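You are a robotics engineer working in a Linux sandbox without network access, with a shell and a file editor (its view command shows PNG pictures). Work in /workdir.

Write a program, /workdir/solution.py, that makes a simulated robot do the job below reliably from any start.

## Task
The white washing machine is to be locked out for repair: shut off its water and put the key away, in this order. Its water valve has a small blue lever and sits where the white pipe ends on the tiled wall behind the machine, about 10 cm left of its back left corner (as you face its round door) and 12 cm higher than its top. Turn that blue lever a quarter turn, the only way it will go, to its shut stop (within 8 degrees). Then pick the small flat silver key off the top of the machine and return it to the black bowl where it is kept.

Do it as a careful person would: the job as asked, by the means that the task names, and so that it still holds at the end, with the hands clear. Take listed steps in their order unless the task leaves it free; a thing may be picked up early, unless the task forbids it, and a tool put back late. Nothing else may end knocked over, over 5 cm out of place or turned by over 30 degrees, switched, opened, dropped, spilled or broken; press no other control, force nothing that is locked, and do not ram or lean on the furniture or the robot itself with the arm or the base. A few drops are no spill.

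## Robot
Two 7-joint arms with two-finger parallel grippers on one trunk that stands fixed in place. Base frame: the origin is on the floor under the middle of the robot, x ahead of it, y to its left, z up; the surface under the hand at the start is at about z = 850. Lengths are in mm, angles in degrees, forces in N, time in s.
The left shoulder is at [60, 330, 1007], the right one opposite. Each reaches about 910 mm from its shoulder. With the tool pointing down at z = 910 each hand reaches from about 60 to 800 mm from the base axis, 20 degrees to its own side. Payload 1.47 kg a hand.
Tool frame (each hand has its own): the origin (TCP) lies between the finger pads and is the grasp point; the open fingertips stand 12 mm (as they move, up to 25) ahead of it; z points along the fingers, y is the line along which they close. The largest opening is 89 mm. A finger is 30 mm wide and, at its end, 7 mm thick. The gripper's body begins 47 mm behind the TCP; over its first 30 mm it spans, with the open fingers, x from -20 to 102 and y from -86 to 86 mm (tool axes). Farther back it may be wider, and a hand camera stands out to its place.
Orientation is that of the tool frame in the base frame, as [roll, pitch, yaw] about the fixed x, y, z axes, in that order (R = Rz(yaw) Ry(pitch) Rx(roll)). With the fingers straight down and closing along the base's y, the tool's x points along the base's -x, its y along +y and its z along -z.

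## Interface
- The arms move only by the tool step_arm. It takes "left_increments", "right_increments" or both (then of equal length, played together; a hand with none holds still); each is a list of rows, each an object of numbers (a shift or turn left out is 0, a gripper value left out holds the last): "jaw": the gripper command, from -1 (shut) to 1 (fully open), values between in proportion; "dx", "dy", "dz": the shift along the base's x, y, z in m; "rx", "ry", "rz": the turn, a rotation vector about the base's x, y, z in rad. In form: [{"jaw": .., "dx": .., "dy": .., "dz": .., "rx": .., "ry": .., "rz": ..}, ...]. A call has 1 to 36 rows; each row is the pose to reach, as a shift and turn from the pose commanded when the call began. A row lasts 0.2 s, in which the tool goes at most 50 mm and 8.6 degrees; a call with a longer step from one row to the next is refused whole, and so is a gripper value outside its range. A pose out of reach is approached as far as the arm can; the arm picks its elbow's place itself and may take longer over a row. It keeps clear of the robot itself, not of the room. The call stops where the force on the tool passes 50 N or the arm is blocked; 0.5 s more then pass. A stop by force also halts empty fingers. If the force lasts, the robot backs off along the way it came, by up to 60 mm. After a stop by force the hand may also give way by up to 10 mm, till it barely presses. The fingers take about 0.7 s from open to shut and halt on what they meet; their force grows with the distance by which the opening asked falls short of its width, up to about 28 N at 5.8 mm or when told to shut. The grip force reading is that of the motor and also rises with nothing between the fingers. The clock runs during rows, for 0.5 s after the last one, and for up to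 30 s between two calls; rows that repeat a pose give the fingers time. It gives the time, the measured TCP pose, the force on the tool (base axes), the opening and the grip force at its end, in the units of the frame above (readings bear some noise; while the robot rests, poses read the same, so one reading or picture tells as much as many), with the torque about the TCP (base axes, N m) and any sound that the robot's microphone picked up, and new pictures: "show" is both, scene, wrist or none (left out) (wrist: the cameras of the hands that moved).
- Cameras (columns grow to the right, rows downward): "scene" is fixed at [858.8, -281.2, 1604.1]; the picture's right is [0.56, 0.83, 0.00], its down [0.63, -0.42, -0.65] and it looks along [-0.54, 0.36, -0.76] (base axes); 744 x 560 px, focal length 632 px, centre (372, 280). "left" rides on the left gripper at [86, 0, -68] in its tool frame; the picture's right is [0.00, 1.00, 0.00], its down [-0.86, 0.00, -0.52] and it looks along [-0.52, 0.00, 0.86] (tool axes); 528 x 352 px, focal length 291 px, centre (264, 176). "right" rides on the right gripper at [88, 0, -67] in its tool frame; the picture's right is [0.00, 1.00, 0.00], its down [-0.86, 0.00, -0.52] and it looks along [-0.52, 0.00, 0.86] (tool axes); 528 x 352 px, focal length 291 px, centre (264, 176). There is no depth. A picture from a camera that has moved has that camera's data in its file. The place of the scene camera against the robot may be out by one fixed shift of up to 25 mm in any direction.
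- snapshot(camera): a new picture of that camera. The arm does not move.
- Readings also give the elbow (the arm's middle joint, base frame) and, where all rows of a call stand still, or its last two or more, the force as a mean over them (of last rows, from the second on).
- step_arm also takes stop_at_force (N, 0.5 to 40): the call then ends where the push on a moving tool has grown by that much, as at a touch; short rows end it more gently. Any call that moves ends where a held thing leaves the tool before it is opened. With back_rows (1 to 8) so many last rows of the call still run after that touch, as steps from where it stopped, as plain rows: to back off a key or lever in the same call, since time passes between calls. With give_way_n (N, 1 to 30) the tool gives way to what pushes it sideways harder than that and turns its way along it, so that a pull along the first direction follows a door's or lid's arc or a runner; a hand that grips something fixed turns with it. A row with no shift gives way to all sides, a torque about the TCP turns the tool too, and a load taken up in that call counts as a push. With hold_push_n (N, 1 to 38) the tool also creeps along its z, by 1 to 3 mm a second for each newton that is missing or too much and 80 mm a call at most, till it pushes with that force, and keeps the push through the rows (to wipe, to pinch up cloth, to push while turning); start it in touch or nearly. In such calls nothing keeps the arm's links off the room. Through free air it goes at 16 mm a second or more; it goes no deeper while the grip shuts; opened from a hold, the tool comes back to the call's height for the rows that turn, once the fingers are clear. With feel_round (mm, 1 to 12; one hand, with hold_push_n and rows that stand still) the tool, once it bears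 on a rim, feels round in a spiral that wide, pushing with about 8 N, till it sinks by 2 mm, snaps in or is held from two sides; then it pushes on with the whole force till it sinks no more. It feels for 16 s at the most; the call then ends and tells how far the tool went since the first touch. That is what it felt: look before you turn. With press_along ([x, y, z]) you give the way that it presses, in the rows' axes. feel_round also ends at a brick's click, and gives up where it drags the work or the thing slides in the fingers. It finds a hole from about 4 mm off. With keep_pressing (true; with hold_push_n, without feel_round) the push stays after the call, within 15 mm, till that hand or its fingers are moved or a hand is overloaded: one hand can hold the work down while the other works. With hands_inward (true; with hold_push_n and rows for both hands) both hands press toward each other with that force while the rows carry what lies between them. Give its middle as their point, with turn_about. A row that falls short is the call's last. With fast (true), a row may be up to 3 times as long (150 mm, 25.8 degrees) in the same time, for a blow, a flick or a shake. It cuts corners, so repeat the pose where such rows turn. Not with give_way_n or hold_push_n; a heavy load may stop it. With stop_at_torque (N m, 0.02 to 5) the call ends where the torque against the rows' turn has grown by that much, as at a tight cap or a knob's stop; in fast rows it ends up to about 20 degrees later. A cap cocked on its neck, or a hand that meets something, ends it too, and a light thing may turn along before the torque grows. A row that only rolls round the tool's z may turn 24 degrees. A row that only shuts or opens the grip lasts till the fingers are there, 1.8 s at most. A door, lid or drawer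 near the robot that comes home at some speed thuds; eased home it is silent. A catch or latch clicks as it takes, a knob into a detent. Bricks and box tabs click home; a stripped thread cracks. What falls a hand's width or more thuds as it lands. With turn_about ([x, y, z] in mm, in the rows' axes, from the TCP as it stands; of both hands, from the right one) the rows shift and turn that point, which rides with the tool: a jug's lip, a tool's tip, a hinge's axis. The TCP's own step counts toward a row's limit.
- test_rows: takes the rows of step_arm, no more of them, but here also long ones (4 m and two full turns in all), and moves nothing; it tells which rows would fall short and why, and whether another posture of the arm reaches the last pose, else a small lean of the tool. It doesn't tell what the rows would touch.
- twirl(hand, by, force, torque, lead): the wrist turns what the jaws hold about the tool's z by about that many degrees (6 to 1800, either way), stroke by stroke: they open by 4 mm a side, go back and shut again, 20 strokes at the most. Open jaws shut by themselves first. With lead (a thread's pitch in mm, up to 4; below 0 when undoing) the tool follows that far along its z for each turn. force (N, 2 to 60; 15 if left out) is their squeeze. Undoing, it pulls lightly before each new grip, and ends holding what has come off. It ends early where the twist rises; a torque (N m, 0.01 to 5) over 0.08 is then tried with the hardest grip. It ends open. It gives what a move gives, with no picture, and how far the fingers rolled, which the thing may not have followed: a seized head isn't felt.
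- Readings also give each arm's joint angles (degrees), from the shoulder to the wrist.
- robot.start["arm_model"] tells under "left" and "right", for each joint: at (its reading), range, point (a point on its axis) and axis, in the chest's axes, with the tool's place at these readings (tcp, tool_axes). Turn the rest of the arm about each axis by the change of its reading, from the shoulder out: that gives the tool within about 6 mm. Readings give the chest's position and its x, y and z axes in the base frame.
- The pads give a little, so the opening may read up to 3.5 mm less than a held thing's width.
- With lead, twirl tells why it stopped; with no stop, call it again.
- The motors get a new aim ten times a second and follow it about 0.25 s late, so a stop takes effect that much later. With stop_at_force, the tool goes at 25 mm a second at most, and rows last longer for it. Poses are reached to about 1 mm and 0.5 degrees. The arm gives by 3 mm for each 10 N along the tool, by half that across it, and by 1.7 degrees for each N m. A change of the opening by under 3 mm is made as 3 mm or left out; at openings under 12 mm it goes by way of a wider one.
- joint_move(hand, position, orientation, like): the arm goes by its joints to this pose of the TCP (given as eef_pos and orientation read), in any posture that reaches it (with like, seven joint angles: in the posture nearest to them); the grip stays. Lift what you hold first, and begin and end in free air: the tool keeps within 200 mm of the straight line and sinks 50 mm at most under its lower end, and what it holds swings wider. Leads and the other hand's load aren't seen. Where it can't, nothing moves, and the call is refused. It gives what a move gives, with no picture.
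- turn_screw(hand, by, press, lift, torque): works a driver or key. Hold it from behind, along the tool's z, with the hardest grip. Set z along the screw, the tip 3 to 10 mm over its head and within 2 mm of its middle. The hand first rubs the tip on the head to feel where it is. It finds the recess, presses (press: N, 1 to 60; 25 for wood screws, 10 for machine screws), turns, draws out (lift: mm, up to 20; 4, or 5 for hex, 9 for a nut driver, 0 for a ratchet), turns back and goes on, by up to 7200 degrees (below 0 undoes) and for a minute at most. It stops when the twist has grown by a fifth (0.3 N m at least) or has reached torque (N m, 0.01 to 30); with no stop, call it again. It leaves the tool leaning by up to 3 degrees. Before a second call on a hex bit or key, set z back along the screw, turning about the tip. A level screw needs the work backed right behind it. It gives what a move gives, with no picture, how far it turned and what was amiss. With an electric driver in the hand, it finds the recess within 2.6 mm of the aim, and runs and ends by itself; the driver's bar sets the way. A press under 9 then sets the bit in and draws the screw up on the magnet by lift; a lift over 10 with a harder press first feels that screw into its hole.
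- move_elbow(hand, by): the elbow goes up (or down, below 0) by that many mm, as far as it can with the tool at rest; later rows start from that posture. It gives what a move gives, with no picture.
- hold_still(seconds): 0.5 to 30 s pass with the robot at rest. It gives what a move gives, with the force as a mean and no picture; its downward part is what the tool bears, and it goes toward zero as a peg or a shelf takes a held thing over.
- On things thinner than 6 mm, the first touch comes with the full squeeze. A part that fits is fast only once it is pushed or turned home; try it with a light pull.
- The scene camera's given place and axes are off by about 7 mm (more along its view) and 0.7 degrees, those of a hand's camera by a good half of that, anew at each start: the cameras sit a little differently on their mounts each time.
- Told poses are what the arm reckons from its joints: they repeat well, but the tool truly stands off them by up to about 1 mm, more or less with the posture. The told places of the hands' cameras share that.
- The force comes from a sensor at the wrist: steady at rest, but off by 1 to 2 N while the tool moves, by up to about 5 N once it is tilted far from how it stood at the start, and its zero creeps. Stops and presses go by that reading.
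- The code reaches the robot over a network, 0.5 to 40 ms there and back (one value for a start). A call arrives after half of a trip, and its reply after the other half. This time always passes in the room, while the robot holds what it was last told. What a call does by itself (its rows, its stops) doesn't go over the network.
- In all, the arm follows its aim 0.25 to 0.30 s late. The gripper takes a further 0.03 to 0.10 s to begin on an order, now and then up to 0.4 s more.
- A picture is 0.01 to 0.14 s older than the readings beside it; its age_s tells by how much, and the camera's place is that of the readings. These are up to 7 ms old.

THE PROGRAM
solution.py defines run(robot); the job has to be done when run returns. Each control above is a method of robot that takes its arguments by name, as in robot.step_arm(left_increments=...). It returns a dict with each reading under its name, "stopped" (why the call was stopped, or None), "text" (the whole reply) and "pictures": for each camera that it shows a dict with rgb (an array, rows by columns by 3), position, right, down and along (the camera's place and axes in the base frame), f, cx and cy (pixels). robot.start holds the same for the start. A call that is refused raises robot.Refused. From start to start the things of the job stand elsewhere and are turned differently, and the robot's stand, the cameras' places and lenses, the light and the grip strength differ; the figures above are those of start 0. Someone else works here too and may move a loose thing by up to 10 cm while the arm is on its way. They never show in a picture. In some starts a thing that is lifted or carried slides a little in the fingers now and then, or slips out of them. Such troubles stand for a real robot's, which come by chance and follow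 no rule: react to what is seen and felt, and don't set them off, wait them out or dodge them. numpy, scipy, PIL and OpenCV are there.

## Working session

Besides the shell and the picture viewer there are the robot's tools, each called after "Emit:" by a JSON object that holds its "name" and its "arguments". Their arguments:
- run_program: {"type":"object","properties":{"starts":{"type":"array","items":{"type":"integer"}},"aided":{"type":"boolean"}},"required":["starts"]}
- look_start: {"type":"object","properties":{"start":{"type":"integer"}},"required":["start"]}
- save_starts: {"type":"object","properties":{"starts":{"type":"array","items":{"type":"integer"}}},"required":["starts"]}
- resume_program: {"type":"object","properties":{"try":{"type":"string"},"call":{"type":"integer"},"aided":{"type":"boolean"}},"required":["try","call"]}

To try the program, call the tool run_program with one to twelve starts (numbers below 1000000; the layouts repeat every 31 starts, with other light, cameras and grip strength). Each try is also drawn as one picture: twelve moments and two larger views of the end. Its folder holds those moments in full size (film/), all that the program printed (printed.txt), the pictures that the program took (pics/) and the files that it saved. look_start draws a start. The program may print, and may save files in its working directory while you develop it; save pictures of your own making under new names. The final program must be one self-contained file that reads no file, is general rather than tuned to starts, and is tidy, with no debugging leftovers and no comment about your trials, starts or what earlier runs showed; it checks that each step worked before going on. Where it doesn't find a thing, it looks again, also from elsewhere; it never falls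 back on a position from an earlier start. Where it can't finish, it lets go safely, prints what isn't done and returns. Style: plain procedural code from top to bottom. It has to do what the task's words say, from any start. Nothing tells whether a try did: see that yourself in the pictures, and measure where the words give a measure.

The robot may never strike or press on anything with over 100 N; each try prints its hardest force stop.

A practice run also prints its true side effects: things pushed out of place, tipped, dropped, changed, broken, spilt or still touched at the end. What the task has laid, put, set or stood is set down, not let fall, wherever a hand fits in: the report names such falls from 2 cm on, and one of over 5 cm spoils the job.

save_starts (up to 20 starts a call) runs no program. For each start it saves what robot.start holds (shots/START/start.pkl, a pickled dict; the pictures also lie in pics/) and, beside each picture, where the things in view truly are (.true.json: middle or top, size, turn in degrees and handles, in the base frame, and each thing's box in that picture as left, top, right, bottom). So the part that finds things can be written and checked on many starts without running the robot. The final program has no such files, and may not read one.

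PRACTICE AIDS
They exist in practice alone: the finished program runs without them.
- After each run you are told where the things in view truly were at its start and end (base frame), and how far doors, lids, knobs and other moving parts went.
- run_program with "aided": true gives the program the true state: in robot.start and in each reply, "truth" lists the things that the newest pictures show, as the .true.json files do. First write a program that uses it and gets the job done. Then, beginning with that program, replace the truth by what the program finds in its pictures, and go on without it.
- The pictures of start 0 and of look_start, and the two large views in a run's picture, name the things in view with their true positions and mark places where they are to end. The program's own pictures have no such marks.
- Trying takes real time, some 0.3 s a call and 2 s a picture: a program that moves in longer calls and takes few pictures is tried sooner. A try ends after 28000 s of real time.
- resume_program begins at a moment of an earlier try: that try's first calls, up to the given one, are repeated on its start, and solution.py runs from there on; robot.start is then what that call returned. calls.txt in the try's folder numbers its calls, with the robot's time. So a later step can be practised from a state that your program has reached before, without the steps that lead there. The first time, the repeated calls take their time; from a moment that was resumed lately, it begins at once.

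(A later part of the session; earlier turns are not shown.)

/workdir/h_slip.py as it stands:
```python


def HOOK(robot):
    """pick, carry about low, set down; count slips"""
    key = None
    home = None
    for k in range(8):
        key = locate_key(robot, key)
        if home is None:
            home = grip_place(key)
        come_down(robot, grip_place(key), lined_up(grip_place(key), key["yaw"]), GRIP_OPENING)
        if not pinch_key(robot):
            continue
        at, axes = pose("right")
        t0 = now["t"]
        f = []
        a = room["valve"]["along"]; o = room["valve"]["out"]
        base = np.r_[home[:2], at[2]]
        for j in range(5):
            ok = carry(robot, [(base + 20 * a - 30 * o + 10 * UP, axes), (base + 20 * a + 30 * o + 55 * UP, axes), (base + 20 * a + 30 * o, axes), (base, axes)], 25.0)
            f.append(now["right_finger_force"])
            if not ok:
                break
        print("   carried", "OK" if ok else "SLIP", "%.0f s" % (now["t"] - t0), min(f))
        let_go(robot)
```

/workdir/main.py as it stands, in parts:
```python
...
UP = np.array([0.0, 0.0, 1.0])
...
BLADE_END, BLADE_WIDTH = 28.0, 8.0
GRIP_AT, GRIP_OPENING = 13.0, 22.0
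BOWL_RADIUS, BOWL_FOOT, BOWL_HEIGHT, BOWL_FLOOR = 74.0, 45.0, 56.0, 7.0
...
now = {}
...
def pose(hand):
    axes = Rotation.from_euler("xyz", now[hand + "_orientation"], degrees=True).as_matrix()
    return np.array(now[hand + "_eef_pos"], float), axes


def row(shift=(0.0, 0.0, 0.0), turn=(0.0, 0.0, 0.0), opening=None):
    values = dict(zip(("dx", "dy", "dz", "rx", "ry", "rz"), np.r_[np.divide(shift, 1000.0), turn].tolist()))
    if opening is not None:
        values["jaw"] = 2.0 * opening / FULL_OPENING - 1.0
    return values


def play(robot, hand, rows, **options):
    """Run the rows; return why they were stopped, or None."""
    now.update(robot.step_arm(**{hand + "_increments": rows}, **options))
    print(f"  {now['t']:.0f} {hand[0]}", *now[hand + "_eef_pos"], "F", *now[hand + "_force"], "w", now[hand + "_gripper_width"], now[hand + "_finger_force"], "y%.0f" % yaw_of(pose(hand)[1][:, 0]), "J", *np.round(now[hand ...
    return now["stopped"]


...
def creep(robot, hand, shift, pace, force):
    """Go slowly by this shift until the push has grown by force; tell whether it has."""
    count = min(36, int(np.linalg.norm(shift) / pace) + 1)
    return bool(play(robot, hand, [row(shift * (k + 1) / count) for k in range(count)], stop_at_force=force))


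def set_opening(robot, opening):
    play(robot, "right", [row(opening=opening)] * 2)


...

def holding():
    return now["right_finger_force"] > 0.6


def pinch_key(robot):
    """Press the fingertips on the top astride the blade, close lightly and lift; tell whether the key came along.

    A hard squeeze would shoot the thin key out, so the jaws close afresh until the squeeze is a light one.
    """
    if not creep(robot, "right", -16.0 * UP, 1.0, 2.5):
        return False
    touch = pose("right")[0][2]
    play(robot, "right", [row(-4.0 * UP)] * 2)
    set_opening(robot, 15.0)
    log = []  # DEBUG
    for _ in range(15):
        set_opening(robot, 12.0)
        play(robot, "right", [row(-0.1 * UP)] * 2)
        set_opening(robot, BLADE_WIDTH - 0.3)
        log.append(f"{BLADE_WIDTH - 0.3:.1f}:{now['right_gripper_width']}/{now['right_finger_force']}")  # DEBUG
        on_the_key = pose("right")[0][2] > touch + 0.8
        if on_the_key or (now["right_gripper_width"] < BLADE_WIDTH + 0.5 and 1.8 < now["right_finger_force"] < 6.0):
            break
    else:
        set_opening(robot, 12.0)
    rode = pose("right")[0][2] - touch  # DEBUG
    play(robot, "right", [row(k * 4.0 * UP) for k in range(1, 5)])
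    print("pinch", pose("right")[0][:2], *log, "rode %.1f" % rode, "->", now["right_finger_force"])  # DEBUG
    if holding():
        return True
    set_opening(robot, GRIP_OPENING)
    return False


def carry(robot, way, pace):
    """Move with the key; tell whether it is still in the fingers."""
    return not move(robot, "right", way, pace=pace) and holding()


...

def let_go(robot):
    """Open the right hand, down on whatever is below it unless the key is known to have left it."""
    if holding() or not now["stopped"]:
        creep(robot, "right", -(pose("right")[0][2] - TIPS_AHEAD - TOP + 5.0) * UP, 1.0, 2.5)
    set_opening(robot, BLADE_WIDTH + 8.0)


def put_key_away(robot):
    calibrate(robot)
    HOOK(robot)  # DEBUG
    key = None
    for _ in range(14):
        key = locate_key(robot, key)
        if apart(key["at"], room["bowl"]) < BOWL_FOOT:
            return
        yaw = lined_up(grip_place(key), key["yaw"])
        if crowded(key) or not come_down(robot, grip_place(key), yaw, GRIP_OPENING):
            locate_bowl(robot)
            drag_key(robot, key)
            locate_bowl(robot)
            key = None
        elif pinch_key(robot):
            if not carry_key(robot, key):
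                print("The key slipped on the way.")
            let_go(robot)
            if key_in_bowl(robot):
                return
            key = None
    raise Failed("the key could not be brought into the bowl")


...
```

```bash
cd /workdir; grep -E "^ +[0-9]+ (r|elbow)|key\?|bowl\?" runs/024_start12/log.txt | cut -c1-170 | tail -19; ls runs/024_start12/pics | grep png | tail -6
```

```text
  158 r 435.5 -125.4 875.8 F -0.4 -0.5 0.5 w 12.2 0.0 y28 J 25 -1 4 134 0 47 0 E 103 -306 1301 
  159 r 435.6 -125.3 875.8 F -1.7 -0.5 7.0 w 11.9 0.1 y28 J 25 -1 4 134 0 47 0 E 103 -306 1301 
  161 r 435.5 -125.4 875.7 F 0.2 -0.6 6.7 w 8.0 8.2 y28 J 25 -1 4 134 0 46 0 E 102 -307 1301 
  162 r 435.4 -125.5 875.8 F -0.2 -0.2 0.0 w 11.5 0.0 y28 J 25 -1 4 134 0 47 0 E 103 -306 1301 
  163 r 435.5 -125.4 875.8 F -1.6 -0.1 6.6 w 11.5 0.1 y29 J 25 -1 4 134 0 46 0 E 103 -306 1301 
  165 r 435.3 -124.9 875.7 F -0.7 1.4 6.7 w 8.0 8.4 y28 J 25 -1 4 134 0 46 0 E 103 -306 1301 
  167 r 435.1 -125.3 875.8 F -0.5 0.2 0.1 w 11.9 0.0 y28 J 25 -1 4 134 0 47 0 E 103 -306 1301 
  168 r 435.1 -125.3 875.8 F -2.3 0.0 7.0 w 11.9 0.1 y28 J 25 -1 4 134 0 46 0 E 103 -306 1301 
  169 r 435.3 -125.2 875.6 F -2.2 -0.3 7.2 w 8.0 5.7 y28 J 25 -1 4 134 0 47 0 E 103 -306 1301 
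  170 r 434.2 -126.5 887.2 F -0.4 0.3 -0.6 w 8.0 4.9 y28 J 25 -2 4 133 0 49 0 E 96 -309 1302 
  172 r 434.9 -125.9 940.3 F -0.2 0.3 -0.4 w 8.0 5.8 y28 J 24 -6 4 129 0 58 0 E 76 -319 1304 
  174 r 567.4 -46.9 927.9 F -0.8 0.2 -0.3 w 7.3 0.1 y28 J 25 23 5 93 -2 64 2 E 206 -256 1255 stopped in row 8 (right hand): the held 
  176 r 567.4 -46.9 927.8 F -0.5 0.1 -0.3 w 16.1 0.1 y28 J 25 23 5 93 -2 64 2 E 206 -256 1255 
  176 r 567.1 -46.9 949.6 F -0.5 0.1 -0.4 w 16.1 0.1 y28 J 25 22 5 90 -2 67 2 E 203 -258 1258 
  177 r 574.5 -42.2 1005.6 F -0.3 0.7 -0.5 w 22.0 0.1 y28 J 25 23 5 80 -2 77 2 E 205 -256 1256 
bowl? 0.84 [575.3 -42.2  71.7]
  178 r 576.2 -42.5 1007.3 F -0.6 0.2 -0.2 w 22.0 0.1 y28 J 25 23 5 80 -2 76 2 E 205 -257 1256 
key? 0.78 [579.2 -42.  215.3] 857.0
  182 r 340.7 -229.6 1157.0 F -0.3 0.1 -0.2 w 22.0 0.1 y28 J 20 -32 0 114 0 97 -9 E -42 -367 1284 
102_right.png
103_scene.png
105_right.png
107_right.png
143_right.png
145_right.png
```

```bash
cd /workdir && python3 - <<'E'
s=open('main.py').read()
a=s.index("def holding():"); b=s.index("def carry(robot, way, pace):")
c=s.index("def let_go(robot):"); d=s.index("def put_key_away(")
letgo=s[c:d]
s=s[:a]+'''def holding():
    return now["right_finger_force"] > 0.6


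'''+letgo+'''def pinch_key(robot):
    """Press the fingertips on the top astride the blade, close lightly and lift; tell whether the key came along.

    A hard squeeze shoots the thin key out, so the jaws close afresh until the squeeze is a light one.
    """
    if not creep(robot, "right", -16.0 * UP, 1.0, 2.5):
        return False
    touch = pose("right")[0][2]
    play(robot, "right", [row(-4.0 * UP)] * 2)
    set_opening(robot, 15.0)
    log = []  # DEBUG
    for _ in range(20):
        set_opening(robot, 12.0)
        play(robot, "right", [row(-0.1 * UP)] * 2)
        set_opening(robot, BLADE_WIDTH - 0.3)
        log.append(f"{now['right_gripper_width']}/{now['right_finger_force']}".replace("8.0/", "").replace("7.9/", "").replace("8.1/", ""))  # DEBUG
        if pose("right")[0][2] > touch + 0.8:
            break
        if now["right_gripper_width"] < BLADE_WIDTH + 0.5 and SQUEEZE[0] < now["right_finger_force"] < SQUEEZE[1]:
            play(robot, "right", [row(k * 4.0 * UP) for k in range(1, 5)])
            log.append(f"-> {now['right_finger_force']}")  # DEBUG
            if holding() and now["right_finger_force"] < SQUEEZE[1] + 0.5:
                print("pinch", *log)  # DEBUG
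                return True
            break
    print("pinch", *log, "FAIL")  # DEBUG
    let_go(robot)
    return False


'''+s[b:c]+s[d:]
s=s.replace("GRIP_AT, GRIP_OPENING = 13.0, 22.0","GRIP_AT, GRIP_OPENING, SQUEEZE = 13.0, 22.0, (1.8, 4.0)")
open('main.py','w').write(s)
E
sed -n '/^def let_go/,/^def pinch_key/p' main.py
```

```text
def let_go(robot):
    """Open the right hand, down on whatever is below it unless the key is known to have left it."""
    if holding() or not now["stopped"]:
        creep(robot, "right", -(pose("right")[0][2] - TIPS_AHEAD - TOP + 5.0) * UP, 1.0, 2.5)
    set_opening(robot, BLADE_WIDTH + 8.0)


def pinch_key(robot):
```

```bash
cd /workdir && sed -i 's/^        if not pinch_key(robot):/        if not pinch_key(robot):/' h_slip.py && cat main.py > solution.py && python3 -c "import solution"
```

```text
(no output)
```

Emit:
{"name": "run_program", "arguments": {"starts": [57,59,43,42,50,52,53,32,40,49,36,47]}}

```text
start 57: the program ran to its end; ended at 103 s after 72 calls; force stops 0; side effects: none; picture: runs/025_start57/film.png
truly, at the start (base frame, mm): washer water lever middle [542.0, 229.0, 970.0], turned to 90.0 degrees (shut 0.0, open 90.0); door key middle [332.0, -242.0, 851.0], turned -16.0 degrees; black bowl middle [542.0, 5.0, 878.0], turned 45.0 degrees; washing machine soap drawer middle [363.0, -216.0, 770.0], slid to 0.0 (shut 0.0, open 200.0); round wooden board middle [624.0, -350.0, 858.0], turned -15.0 degrees
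truly, at the end (base frame, mm): washer water lever middle [498.0, 229.0, 970.0], turned to 0.0 degrees (shut 0.0, open 90.0); door key middle [538.0, 8.0, 858.0], turned -16.0 degrees; black bowl middle [542.0, 5.0, 878.0], turned 45.0 degrees; washing machine soap drawer middle [363.0, -216.0, 770.0], slid to 0.0 (shut 0.0, open 200.0); washing machine program dial middle [426.0, -408.0, 776.0], turned to 0.0 degrees (shut 0.0, open 315.0); round wooden board middle [624.0, -350.0, 858.0], turned -15.0 degrees
truly, parts that move: washer water lever turns from 0 (shut) to 90 (open) degrees: 90 at the start, -0 to 90 on the way, 0 at the end; washing machine soap drawer slides from 0 (shut) to 200 (open) mm: 0 at the start, 0 to 0 on the way, 0 at the end; washing machine program dial turns from 0 (shut) to 315 (open) degrees: 0 at the start, 0 to 0 on the way, 0 at the end
lever 3 [518.1 252.4 970.4 -44.4] rms 0.50
The water is shut off: the lever has turned by 89 degrees.
calib [543.9   6.5   0.5   0.1] res 1.4
pinch 8.0 7.7 8.2 8.2 8.1 8.1 3.0 -> 3.1
The key lies in the bowl.

start 59: the program ran to its end; ended at 95 s after 66 calls; force stops 0; side effects: none; picture: runs/025_start59/film.png
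truly, at the start (base frame, mm): washer water lever middle [542.0, 229.0, 970.0], turned to 90.0 degrees (shut 0.0, open 90.0); door key middle [467.0, -78.0, 851.0], turned -52.0 degrees; black bowl middle [612.0, -25.0, 878.0], turned -45.0 degrees; washing machine soap drawer middle [363.0, -216.0, 770.0], slid to 0.0 (shut 0.0, open 200.0)
truly, at the end (base frame, mm): washer water lever middle [498.0, 229.0, 970.0], turned to 0.0 degrees (shut 0.0, open 90.0); door key middle [608.0, -21.0, 858.0], turned -52.0 degrees; black bowl middle [612.0, -25.0, 878.0], turned -45.0 degrees; washing machine soap drawer middle [363.0, -216.0, 770.0], slid to 0.0 (shut 0.0, open 200.0)
truly, parts that move: washer water lever turns from 0 (shut) to 90 (open) degrees: 90 at the start, -0 to 90 on the way, 0 at the end; washing machine soap drawer slides from 0 (shut) to 200 (open) mm: 0 at the start, 0 to 0 on the way, 0 at the end; washing machine program dial turns from 0 (shut) to 315 (open) degrees: 0 at the start, 0 to 0 on the way, 0 at the end
lever 3 [520.  251.5 969.8 -45.2] rms 0.45
The water is shut off: the lever has turned by 90 degrees.
calib [609.7 -24.   -6.2  -3. ] res 1.3
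pinch 7.1 1.2 7.3 4.2 3.8 -> 4.0
The key lies in the bowl.

start 43: the program ran to its end; ended at 97 s after 65 calls; force stops 0; side effects: none; picture: runs/025_start43/film.png
truly, at the start (base frame, mm): washer water lever middle [542.0, 229.0, 970.0], turned to 90.0 degrees (shut 0.0, open 90.0); door key middle [375.0, -146.0, 851.0], turned -74.0 degrees; black bowl middle [612.0, -25.0, 878.0], turned -45.0 degrees; washing machine soap drawer middle [363.0, -216.0, 770.0], slid to 0.0 (shut 0.0, open 200.0)
truly, at the end (base frame, mm): washer water lever middle [498.0, 229.0, 970.0], turned to -0.0 degrees (shut 0.0, open 90.0); door key middle [609.0, -19.0, 858.0], turned -73.0 degrees; black bowl middle [612.0, -24.0, 878.0], turned -45.0 degrees; washing machine soap drawer middle [363.0, -216.0, 770.0], slid to 0.0 (shut 0.0, open 200.0); washing machine program dial middle [426.0, -408.0, 776.0], turned to 0.0 degrees (shut 0.0, open 315.0); round wooden board middle [625.0, -350.0, 858.0], turned -15.0 degrees
truly, parts that move: washer water lever turns from 0 (shut) to 90 (open) degrees: 90 at the start, -0 to 90 on the way, -0 at the end; washing machine soap drawer slides from 0 (shut) to 200 (open) mm: 0 at the start, 0 to 0 on the way, 0 at the end; washing machine program dial turns from 0 (shut) to 315 (open) degrees: 0 at the start, 0 to 0 on the way, 0 at the end
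lever 3 [520.3 250.2 969.1 -45.5] rms 0.47
The water is shut off: the lever has turned by 90 degrees.
calib [609.8 -23.5   2.   -0.6] res 0.9
pinch 7.7 7.2 5.2 1.2 3.4 -> 4.0
The key lies in the bowl.

start 42: the program ran to its end; ended at 86 s after 53 calls; force stops 0; side effects: none; picture: runs/025_start42/film.png
truly, at the start (base frame, mm): washer water lever middle [542.0, 229.0, 970.0], turned to 90.0 degrees (shut 0.0, open 90.0); door key middle [527.0, 78.0, 851.0], turned -6.0 degrees; black bowl middle [612.0, -25.0, 878.0], turned -45.0 degrees; washing machine soap drawer middle [363.0, -216.0, 770.0], slid to 0.0 (shut 0.0, open 200.0)
truly, at the end (base frame, mm): washer water lever middle [498.0, 229.0, 970.0], turned to -0.0 degrees (shut 0.0, open 90.0); door key middle [606.0, -23.0, 858.0], turned -4.0 degrees; black bowl middle [612.0, -24.0, 878.0], turned -45.0 degrees; washing machine soap drawer middle [363.0, -216.0, 770.0], slid to 0.0 (shut 0.0, open 200.0); washing machine program dial middle [426.0, -408.0, 776.0], turned to 0.0 degrees (shut 0.0, open 315.0)
truly, parts that move: washer water lever turns from 0 (shut) to 90 (open) degrees: 90 at the start, -0 to 90 on the way, -0 at the end; washing machine soap drawer slides from 0 (shut) to 200 (open) mm: 0 at the start, 0 to 0 on the way, 0 at the end; washing machine program dial turns from 0 (shut) to 315 (open) degrees: 0 at the start, 0 to 0 on the way, 0 at the end
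lever 3 [520.  252.8 969.7 -45.1] rms 0.38
The water is shut off: the lever has turned by 90 degrees.
calib [612.  -23.3  -0.6  -4. ] res 0.4
pinch 1.9 -> 2.0
The key lies in the bowl.

start 50: the program ran to its end; ended at 87 s after 57 calls; force stops 0; side effects: none; picture: runs/025_start50/film.png
truly, at the start (base frame, mm): washer water lever middle [542.0, 229.0, 970.0], turned to 90.0 degrees (shut 0.0, open 90.0); door key middle [535.0, 75.0, 851.0], turned -128.0 degrees; black bowl middle [612.0, -25.0, 878.0], turned -45.0 degrees
truly, at the end (base frame, mm): washer water lever middle [498.0, 229.0, 970.0], turned to -0.0 degrees (shut 0.0, open 90.0); door key middle [616.0, -20.0, 858.0], turned -129.0 degrees; black bowl middle [612.0, -25.0, 878.0], turned -45.0 degrees; washing machine program dial middle [426.0, -408.0, 776.0], turned to 0.0 degrees (shut 0.0, open 315.0); round wooden board middle [624.0, -350.0, 858.0], turned -15.0 degrees
truly, parts that move: washer water lever turns from 0 (shut) to 90 (open) degrees: 90 at the start, -0 to 90 on the way, -0 at the end; washing machine soap drawer slides from 0 (shut) to 200 (open) mm: 0 at the start, 0 to 0 on the way, 0 at the end; washing machine program dial turns from 0 (shut) to 315 (open) degrees: 0 at the start, 0 to 0 on the way, 0 at the end
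lever 3 [520.2 250.  971.2 -45.7] rms 0.40
The water is shut off: the lever has turned by 90 degrees.
calib [612.  -25.2  -3.9   0.8] res 0.9
pinch 2.0 -> 1.7
The key lies in the bowl.

start 52: the program ran to its end; ended at 123 s after 86 calls; force stops 0; side effects: none; picture: runs/025_start52/film.png
truly, at the start (base frame, mm): washer water lever middle [542.0, 229.0, 970.0], turned to 90.0 degrees (shut 0.0, open 90.0); door key middle [304.0, -250.0, 851.0], turned 150.0 degrees; black bowl middle [612.0, -25.0, 878.0], turned -45.0 degrees
truly, at the end (base frame, mm): washer water lever middle [498.0, 229.0, 970.0], turned to -0.0 degrees (shut 0.0, open 90.0); door key middle [615.0, -28.0, 858.0], turned 149.0 degrees; black bowl middle [612.0, -24.0, 878.0], turned -45.0 degrees; washing machine soap drawer middle [363.0, -216.0, 770.0], slid to 0.0 (shut 0.0, open 200.0); round wooden board middle [625.0, -350.0, 858.0], turned -15.0 degrees
truly, parts that move: washer water lever turns from 0 (shut) to 90 (open) degrees: 90 at the start, -0 to 90 on the way, -0 at the end; washing machine soap drawer slides from 0 (shut) to 200 (open) mm: 0 at the start, 0 to 0 on the way, 0 at the end; washing machine program dial turns from 0 (shut) to 315 (open) degrees: 0 at the start, 0 to 0 on the way, 0 at the end
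lever 3 [519.6 251.2 969.4 -45.7] rms 0.45
The water is shut off: the lever has turned by 89 degrees.
calib [610.6 -26.2  -1.3  -2.2] res 0.4
pinch 8.2/9.1 8.2/6.9 8.2/8.3 8.2/8.5 8.2/5.4 8.2/6.9 8.2/6.9 8.2/6.3 8.2/5.1 8.2/5.9 8.2/8.3 8.2/2.8 -> 2.8
The key lies in the bowl.

start 53: the program ran to its end; ended at 97 s after 73 calls; force stops 0; side effects: none; picture: runs/025_start53/film.png
truly, at the start (base frame, mm): washer water lever middle [506.0, 194.0, 970.0], turned to 90.0 degrees (shut 0.0, open 90.0); door key middle [287.0, -168.0, 851.0], turned 1.0 degrees; black bowl middle [429.0, -78.0, 878.0], turned 147.0 degrees; washing machine soap drawer middle [328.0, -251.0, 770.0], slid to 0.0 (shut 0.0, open 200.0)
truly, at the end (base frame, mm): washer water lever middle [462.0, 194.0, 970.0], turned to -0.0 degrees (shut 0.0, open 90.0); door key middle [425.0, -79.0, 858.0], turned 0.0 degrees; black bowl middle [429.0, -78.0, 878.0], turned 147.0 degrees; washing machine soap drawer middle [328.0, -251.0, 770.0], slid to 0.0 (shut 0.0, open 200.0); round wooden board middle [589.0, -385.0, 858.0], turned -15.0 degrees; washing machine program dial middle [391.0, -443.0, 776.0], turned to 0.0 degrees (shut 0.0, open 315.0)
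truly, parts that move: washer water lever turns from 0 (shut) to 90 (open) degrees: 90 at the start, -0 to 90 on the way, -0 at the end; washing machine soap drawer slides from 0 (shut) to 200 (open) mm: 0 at the start, 0 to 0 on the way, 0 at the end; washing machine program dial turns from 0 (shut) to 315 (open) degrees: 0 at the start, 0 to 0 on the way, 0 at the end
lever 3 [485.4 213.5 972.7 -47. ] rms 0.55
The water is shut off: the lever has turned by 89 degrees.
calib [429.9 -81.   -6.    1.5] res 2.1
calib [430.8 -80.5  -4.5   1.7] res 1.7
pinch 1.3 8.8 16.5 3.2 -> 3.9
The key lies in the bowl.

start 32: the program ran to its end; ended at 413 s after 296 calls; force stops 0; side effects: none; picture: runs/025_start32/film.png
truly, at the start (base frame, mm): washer water lever middle [542.0, 229.0, 970.0], turned to 90.0 degrees (shut 0.0, open 90.0); door key middle [281.0, -206.0, 851.0], turned -7.0 degrees; black bowl middle [612.0, -25.0, 878.0], turned -45.0 degrees; washing machine soap drawer middle [363.0, -216.0, 770.0], slid to 0.0 (shut 0.0, open 200.0); round wooden board middle [624.0, -350.0, 858.0], turned -15.0 degrees
truly, at the end (base frame, mm): washer water lever middle [498.0, 229.0, 970.0], turned to -0.0 degrees (shut 0.0, open 90.0); door key middle [606.0, -25.0, 858.0], turned -8.0 degrees; black bowl middle [612.0, -25.0, 878.0], turned -45.0 degrees; washing machine soap drawer middle [363.0, -216.0, 770.0], slid to 0.0 (shut 0.0, open 200.0); round wooden board middle [624.0, -350.0, 858.0], turned -15.0 degrees
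truly, parts that move: washer water lever turns from 0 (shut) to 90 (open) degrees: 90 at the start, -0 to 90 on the way, -0 at the end; washing machine soap drawer slides from 0 (shut) to 200 (open) mm: 0 at the start, 0 to 0 on the way, 0 at the end; washing machine program dial turns from 0 (shut) to 315 (open) degrees: 0 at the start, 0 to 0 on the way, 0 at the end
lever 3 [519.7 251.2 970.4 -45. ] rms 0.47
The water is shut off: the lever has turned by 90 degrees.
calib [609.9 -25.6  -3.5  -2.2] res 1.7
pinch 6.8 9.4 4.5 19.0 8.5 15.3 10.8/0.0 8.5 7.7 6.9 10.8 12.6 7.1 8.3 5.9 7.0 8.0 6.0 6.4 15.6 FAIL
pinch 8.8 5.9 11.3 6.4 4.8 7.1 5.4 6.0 7.1 5.7 6.0 7.4 9.2 7.5 6.8 6.9 6.6 12.4 8.3 5.0 FAIL
pinch 8.7 7.4 7.3 7.1 8.2 10.1 7.6 0.5 4.9 13.6 7.0 8.4 6.3 7.4 5.5 9.6 7.1 6.2 7.6 8.0 FAIL
pinch 7.2 10.5 8.1 6.7 8.3 7.0 7.7 7.6 8.6/0.0 8.0 2.0 -> 1.8
The key lies in the bowl.

start 40: the program ran to its end; ended at 105 s after 70 calls; force stops 0; side effects: none; picture: runs/025_start40/film.png
truly, at the start (base frame, mm): washer water lever middle [542.0, 229.0, 970.0], turned to 90.0 degrees (shut 0.0, open 90.0); door key middle [307.0, -235.0, 851.0], turned -119.0 degrees; black bowl middle [612.0, -25.0, 878.0], turned -45.0 degrees; washing machine soap drawer middle [363.0, -216.0, 770.0], slid to 0.0 (shut 0.0, open 200.0)
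truly, at the end (base frame, mm): washer water lever middle [498.0, 229.0, 970.0], turned to 0.0 degrees (shut 0.0, open 90.0); door key middle [614.0, -21.0, 858.0], turned -119.0 degrees; black bowl middle [612.0, -25.0, 878.0], turned -45.0 degrees; washing machine soap drawer middle [363.0, -216.0, 770.0], slid to 0.0 (shut 0.0, open 200.0); washing machine program dial middle [426.0, -408.0, 776.0], turned to 0.0 degrees (shut 0.0, open 315.0); round wooden board middle [625.0, -350.0, 858.0], turned -15.0 degrees
truly, parts that move: washer water lever turns from 0 (shut) to 90 (open) degrees: 90 at the start, -0 to 90 on the way, 0 at the end; washing machine soap drawer slides from 0 (shut) to 200 (open) mm: 0 at the start, 0 to 0 on the way, 0 at the end; washing machine program dial turns from 0 (shut) to 315 (open) degrees: 0 at the start, 0 to 0 on the way, 0 at the end
lever 3 [519.5 250.6 970.  -44.8] rms 0.41
The water is shut off: the lever has turned by 90 degrees.
calib [611.5 -24.6   0.1   1.9] res 0.6
pinch 9.9 6.9 6.9 9.3 2.1 -> 2.7
The key lies in the bowl.

start 49: the program ran to its end; ended at 96 s after 69 calls; force stops 0; side effects: none; picture: runs/025_start49/film.png
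truly, at the start (base frame, mm): washer water lever middle [506.0, 194.0, 970.0], turned to 90.0 degrees (shut 0.0, open 90.0); door key middle [320.0, -285.0, 851.0], turned 67.0 degrees; black bowl middle [449.0, -69.0, 878.0], turned 36.0 degrees; round wooden board middle [589.0, -385.0, 858.0], turned -15.0 degrees
truly, at the end (base frame, mm): washer water lever middle [462.0, 194.0, 970.0], turned to -0.0 degrees (shut 0.0, open 90.0); door key middle [448.0, -76.0, 858.0], turned 68.0 degrees; black bowl middle [449.0, -69.0, 878.0], turned 36.0 degrees; round wooden board middle [589.0, -385.0, 858.0], turned -15.0 degrees
truly, parts that move: washer water lever turns from 0 (shut) to 90 (open) degrees: 90 at the start, -0 to 90 on the way, -0 at the end; washing machine program dial turns from 0 (shut) to 315 (open) degrees: 0 at the start, 0 to 0 on the way, 0 at the end; washing machine soap drawer slides from 0 (shut) to 200 (open) mm: 0 at the start, 0 to 0 on the way, 0 at the end
lever 3 [485.1 215.2 968.  -45.5] rms 0.44
The water is shut off: the lever has turned by 90 degrees.
calib [450.  -72.1  -3.5  -0.2] res 1.7
pinch 5.3 11.6/0.0 0.0 0.1 8.4/0.1 2.6 -> 2.8
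The key lies in the bowl.

start 36: the program ran to its end; ended at 178 s after 131 calls; force stops 0; side effects: none; picture: runs/025_start36/film.png
truly, at the start (base frame, mm): washer water lever middle [542.0, 300.0, 970.0], turned to 90.0 degrees (shut 0.0, open 90.0); door key middle [404.0, -58.0, 851.0], turned -15.0 degrees; black bowl middle [612.0, 46.0, 878.0], turned -45.0 degrees; washing machine soap drawer middle [363.0, -145.0, 770.0], slid to 0.0 (shut 0.0, open 200.0)
truly, at the end (base frame, mm): washer water lever middle [498.0, 300.0, 970.0], turned to -0.0 degrees (shut 0.0, open 90.0); door key middle [607.0, 48.0, 858.0], turned -16.0 degrees; black bowl middle [612.0, 46.0, 878.0], turned -45.0 degrees; washing machine soap drawer middle [363.0, -145.0, 770.0], slid to 0.0 (shut 0.0, open 200.0); round wooden board middle [624.0, -279.0, 858.0], turned -15.0 degrees
truly, parts that move: washer water lever turns from 0 (shut) to 90 (open) degrees: 90 at the start, -0 to 90 on the way, -0 at the end; washing machine soap drawer slides from 0 (shut) to 200 (open) mm: 0 at the start, 0 to 0 on the way, 0 at the end; washing machine program dial turns from 0 (shut) to 315 (open) degrees: 0 at the start, 0 to 0 on the way, 0 at the end
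lever 3 [519.3 320.1 971.1 -45.2] rms 0.54
The water is shut off: the lever has turned by 90 degrees.
calib [609.6  48.    0.2  -1.2] res 0.4
pinch 9.8 1.5 11.1 10.7/0.1 10.7/0.0 11.9 12.1 12.0 10.6 7.5 10.5 11.0 10.4 10.7/0.2 11.8 12.2 10.3 12.4 11.9 11.5 FAIL
pinch 14.9 1.4 2.1 -> 2.2
The key lies in the bowl.

start 47: the program ran to its end; ended at 109 s after 80 calls; force stops 0; side effects: none; picture: runs/025_start47/film.png
truly, at the start (base frame, mm): washer water lever middle [506.0, 194.0, 970.0], turned to 90.0 degrees (shut 0.0, open 90.0); door key middle [443.0, -118.0, 851.0], turned -157.0 degrees; black bowl middle [501.0, -12.0, 878.0], turned 44.0 degrees; round wooden board middle [589.0, -385.0, 858.0], turned -15.0 degrees
truly, at the end (base frame, mm): washer water lever middle [462.0, 194.0, 970.0], turned to -0.0 degrees (shut 0.0, open 90.0); door key middle [507.0, -13.0, 858.0], turned -154.0 degrees; black bowl middle [501.0, -12.0, 878.0], turned 44.0 degrees; round wooden board middle [589.0, -385.0, 858.0], turned -15.0 degrees
truly, parts that move: washer water lever turns from 0 (shut) to 90 (open) degrees: 90 at the start, -0 to 90 on the way, -0 at the end; washing machine program dial turns from 0 (shut) to 315 (open) degrees: 0 at the start, 0 to 0 on the way, 0 at the end
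lever 3 [484.1 215.  970.3 -45. ] rms 0.40
The water is shut off: the lever has turned by 90 degrees.
calib [504.3 -15.1  -2.8  -5.3] res 1.0
pinch 0.4/2.3 FAIL
pinch 8.9 12.4 2.6 -> 2.7
The key lies in the bowl.
```

```bash
cd /workdir && grep -E "^ +[0-9]+ r" runs/025_start47/log.txt | cut -c1-75 | sed -n '14,24p'; grep -E "^ +[0-9]+ r" runs/025_start32/log.txt | cut -c1-75 | sed -n '15,30p'; cat > cl2.py <<'E'
import glob,re,sys,numpy as np
R=[]
for d in sorted(glob.glob('runs/02[0-9]_start*')):
    L=[]
    for l in open(d+'/log.txt'):
        m=re.match(r' +(\d+) r (\S+) (\S+) (\S+) F (\S+) (\S+) (\S+) w (\S+) (\S+)',l)
        if m: L.append(list(map(float,m.groups())))
    L=np.array(L); k=0
    for i in range(3,len(L)):
        a,b,c=L[i-2],L[i-1],L[i]
        if c[3]<877.5 and b[3]<877.5 and 10.5<a[7]<14 and abs(b[7]-a[7])<1 and b[6]>3 and c[6]>2 and (a[6]<3 or L[i-3][7]>13):
            first=L[i-3][7]>13
            R.append((int(d[5:8]),int(d.split('start')[1]),b[6],b[7],c[7],c[8],first,b[8]))
R=np.array(R); print(len(R))
def st(r): return 'n=%d stall %.2f light %.2f good %.2f 4-9 %.2f hard %.2f'%(len(r),np.mean(r[:,4]>8.5),np.mean((r[:,4]<8.5)&(r[:,5]<=1.8)),np.mean((r[:,4]<8.5)&(r[:,5]>1.8)&(r[:,5]<4)),np.mean((r[:,5]>=4)&(r[:,5]<9)),np.mean(r[:,5]>=9))
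for lo,hi in ((3,6.5),(6.5,7.5),(7.5,8.5),(8.5,9.5),(9.5,20)): print('Fz',lo,hi,st(R[(R[:,2]>=lo)&(R[:,2]<hi)]))
for lo,hi in ((10,11.4),(11.4,11.8),(11.8,12.3),(12.3,15)): print('w0',lo,hi,st(R[(R[:,3]>=lo)&(R[:,3]<hi)]))
for f in (0,1): print('first',f,st(R[R[:,6]==f]))
E
python3 cl2.py
```

```text
  61 r 434.4 -123.1 875.4 F 0.2 0.6 8.0 w 12.8 0.1 y25 J 83 -1 -54 134 -1 4
  62 r 434.4 -123.1 875.4 F 0.3 0.4 8.0 w 12.8 0.1 y25 J 83 -1 -54 134 -1 4
  64 r 435.0 -122.3 877.3 F 0.8 1.0 4.1 w 0.4 2.3 y25 J 83 -2 -54 134 -2 46
  65 r 434.9 -123.5 877.6 F -0.2 -0.5 2.0 w 7.6 0.0 y25 J 82 -2 -54 134 -2 
  66 r 433.4 -123.7 877.8 F 0.8 -0.1 2.6 w 15.6 0.0 y25 J 82 -2 -54 134 -2 
  67 r 432.5 -124.6 949.8 F -0.2 0.0 -0.5 w 15.6 0.1 y25 J 80 -12 -49 128 -
  68 r 433.7 -124.3 949.3 F -0.3 0.1 0.0 w 21.6 0.1 y25 J 80 -11 -49 128 -9
  70 r 429.3 -119.4 950.4 F -0.2 -0.1 0.1 w 21.6 0.1 y26 J 80 -11 -48 128 -
  72 r 427.5 -120.1 949.4 F -0.2 0.1 0.1 w 21.6 0.1 y26 J 80 -12 -48 128 -1
  75 r 426.4 -120.8 882.8 F -0.2 0.0 0.3 w 21.6 0.1 y26 J 80 -4 -50 134 -4 
  76 r 427.6 -119.9 881.2 F -0.3 0.0 0.2 w 21.6 0.0 y26 J 80 -3 -50 134 -3 
  62 r 292.9 -204.1 875.4 F -2.2 -0.5 9.2 w 11.5 0.0 y-7 J 54 -39 -27 164 -
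  64 r 292.7 -204.4 875.3 F -2.3 -1.8 9.9 w 7.9 6.8 y-7 J 54 -39 -27 164 -2
  65 r 292.5 -204.4 875.5 F -0.1 0.5 0.5 w 11.5 0.2 y-7 J 54 -39 -27 164 -2
  66 r 292.5 -204.4 875.5 F -2.0 -0.9 8.6 w 11.5 0.0 y-7 J 54 -39 -27 164 -
  68 r 292.7 -204.4 875.3 F -1.9 -1.7 9.3 w 7.9 9.4 y-7 J 54 -39 -27 164 -2
  70 r 292.5 -204.8 875.2 F -0.5 0.2 -0.1 w 11.9 0.2 y-7 J 54 -39 -27 164 -
  71 r 292.7 -204.6 875.2 F -4.4 -1.7 9.4 w 11.9 0.2 y-7 J 54 -39 -27 164 -
  72 r 292.6 -205.0 875.0 F -2.4 -2.3 8.4 w 7.9 4.5 y-7 J 54 -39 -27 164 -2
  73 r 292.6 -205.1 875.2 F -0.1 0.0 0.2 w 11.5 0.2 y-7 J 54 -39 -27 164 -2
  74 r 292.7 -204.8 875.2 F -4.4 -2.1 9.7 w 11.9 0.3 y-7 J 54 -39 -27 164 -
  76 r 293.4 -204.3 875.1 F -1.7 -1.5 8.6 w 7.9 19.0 y-7 J 54 -39 -27 164 -
  78 r 293.4 -204.2 875.3 F -0.1 0.5 0.5 w 11.9 0.0 y-7 J 54 -39 -27 164 -2
  79 r 293.4 -204.0 875.3 F -1.9 -0.5 8.6 w 12.2 0.2 y-7 J 54 -39 -27 164 -
  80 r 293.5 -204.4 875.2 F -1.8 -1.5 8.9 w 7.9 8.5 y-7 J 53 -39 -27 164 -2
  82 r 293.5 -204.1 875.4 F -0.3 0.3 0.4 w 11.9 0.1 y-7 J 53 -39 -27 164 -2
  84 r 293.5 -204.0 875.3 F -2.1 -0.7 8.5 w 11.9 0.4 y-7 J 53 -39 -27 164 -
354
Fz 3 6.5 n=8 stall 0.38 light 0.12 good 0.25 4-9 0.00 hard 0.25
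Fz 6.5 7.5 n=60 stall 0.07 light 0.17 good 0.08 4-9 0.43 hard 0.25
Fz 7.5 8.5 n=115 stall 0.06 light 0.10 good 0.13 4-9 0.49 hard 0.23
Fz 8.5 9.5 n=90 stall 0.06 light 0.08 good 0.14 4-9 0.48 hard 0.24
Fz 9.5 20 n=81 stall 0.04 light 0.00 good 0.05 4-9 0.70 hard 0.21
w0 10 11.4 n=20 stall 0.05 light 0.05 good 0.00 4-9 0.55 hard 0.35
w0 11.4 11.8 n=171 stall 0.06 light 0.06 good 0.05 4-9 0.56 hard 0.27
w0 11.8 12.3 n=115 stall 0.06 light 0.09 good 0.10 4-9 0.55 hard 0.21
w0 12.3 15 n=48 stall 0.08 light 0.15 good 0.40 4-9 0.27 hard 0.10
first 0 n=292 stall 0.06 light 0.08 good 0.10 4-9 0.53 hard 0.23
first 1 n=62 stall 0.08 light 0.10 good 0.16 4-9 0.42 hard 0.24
```

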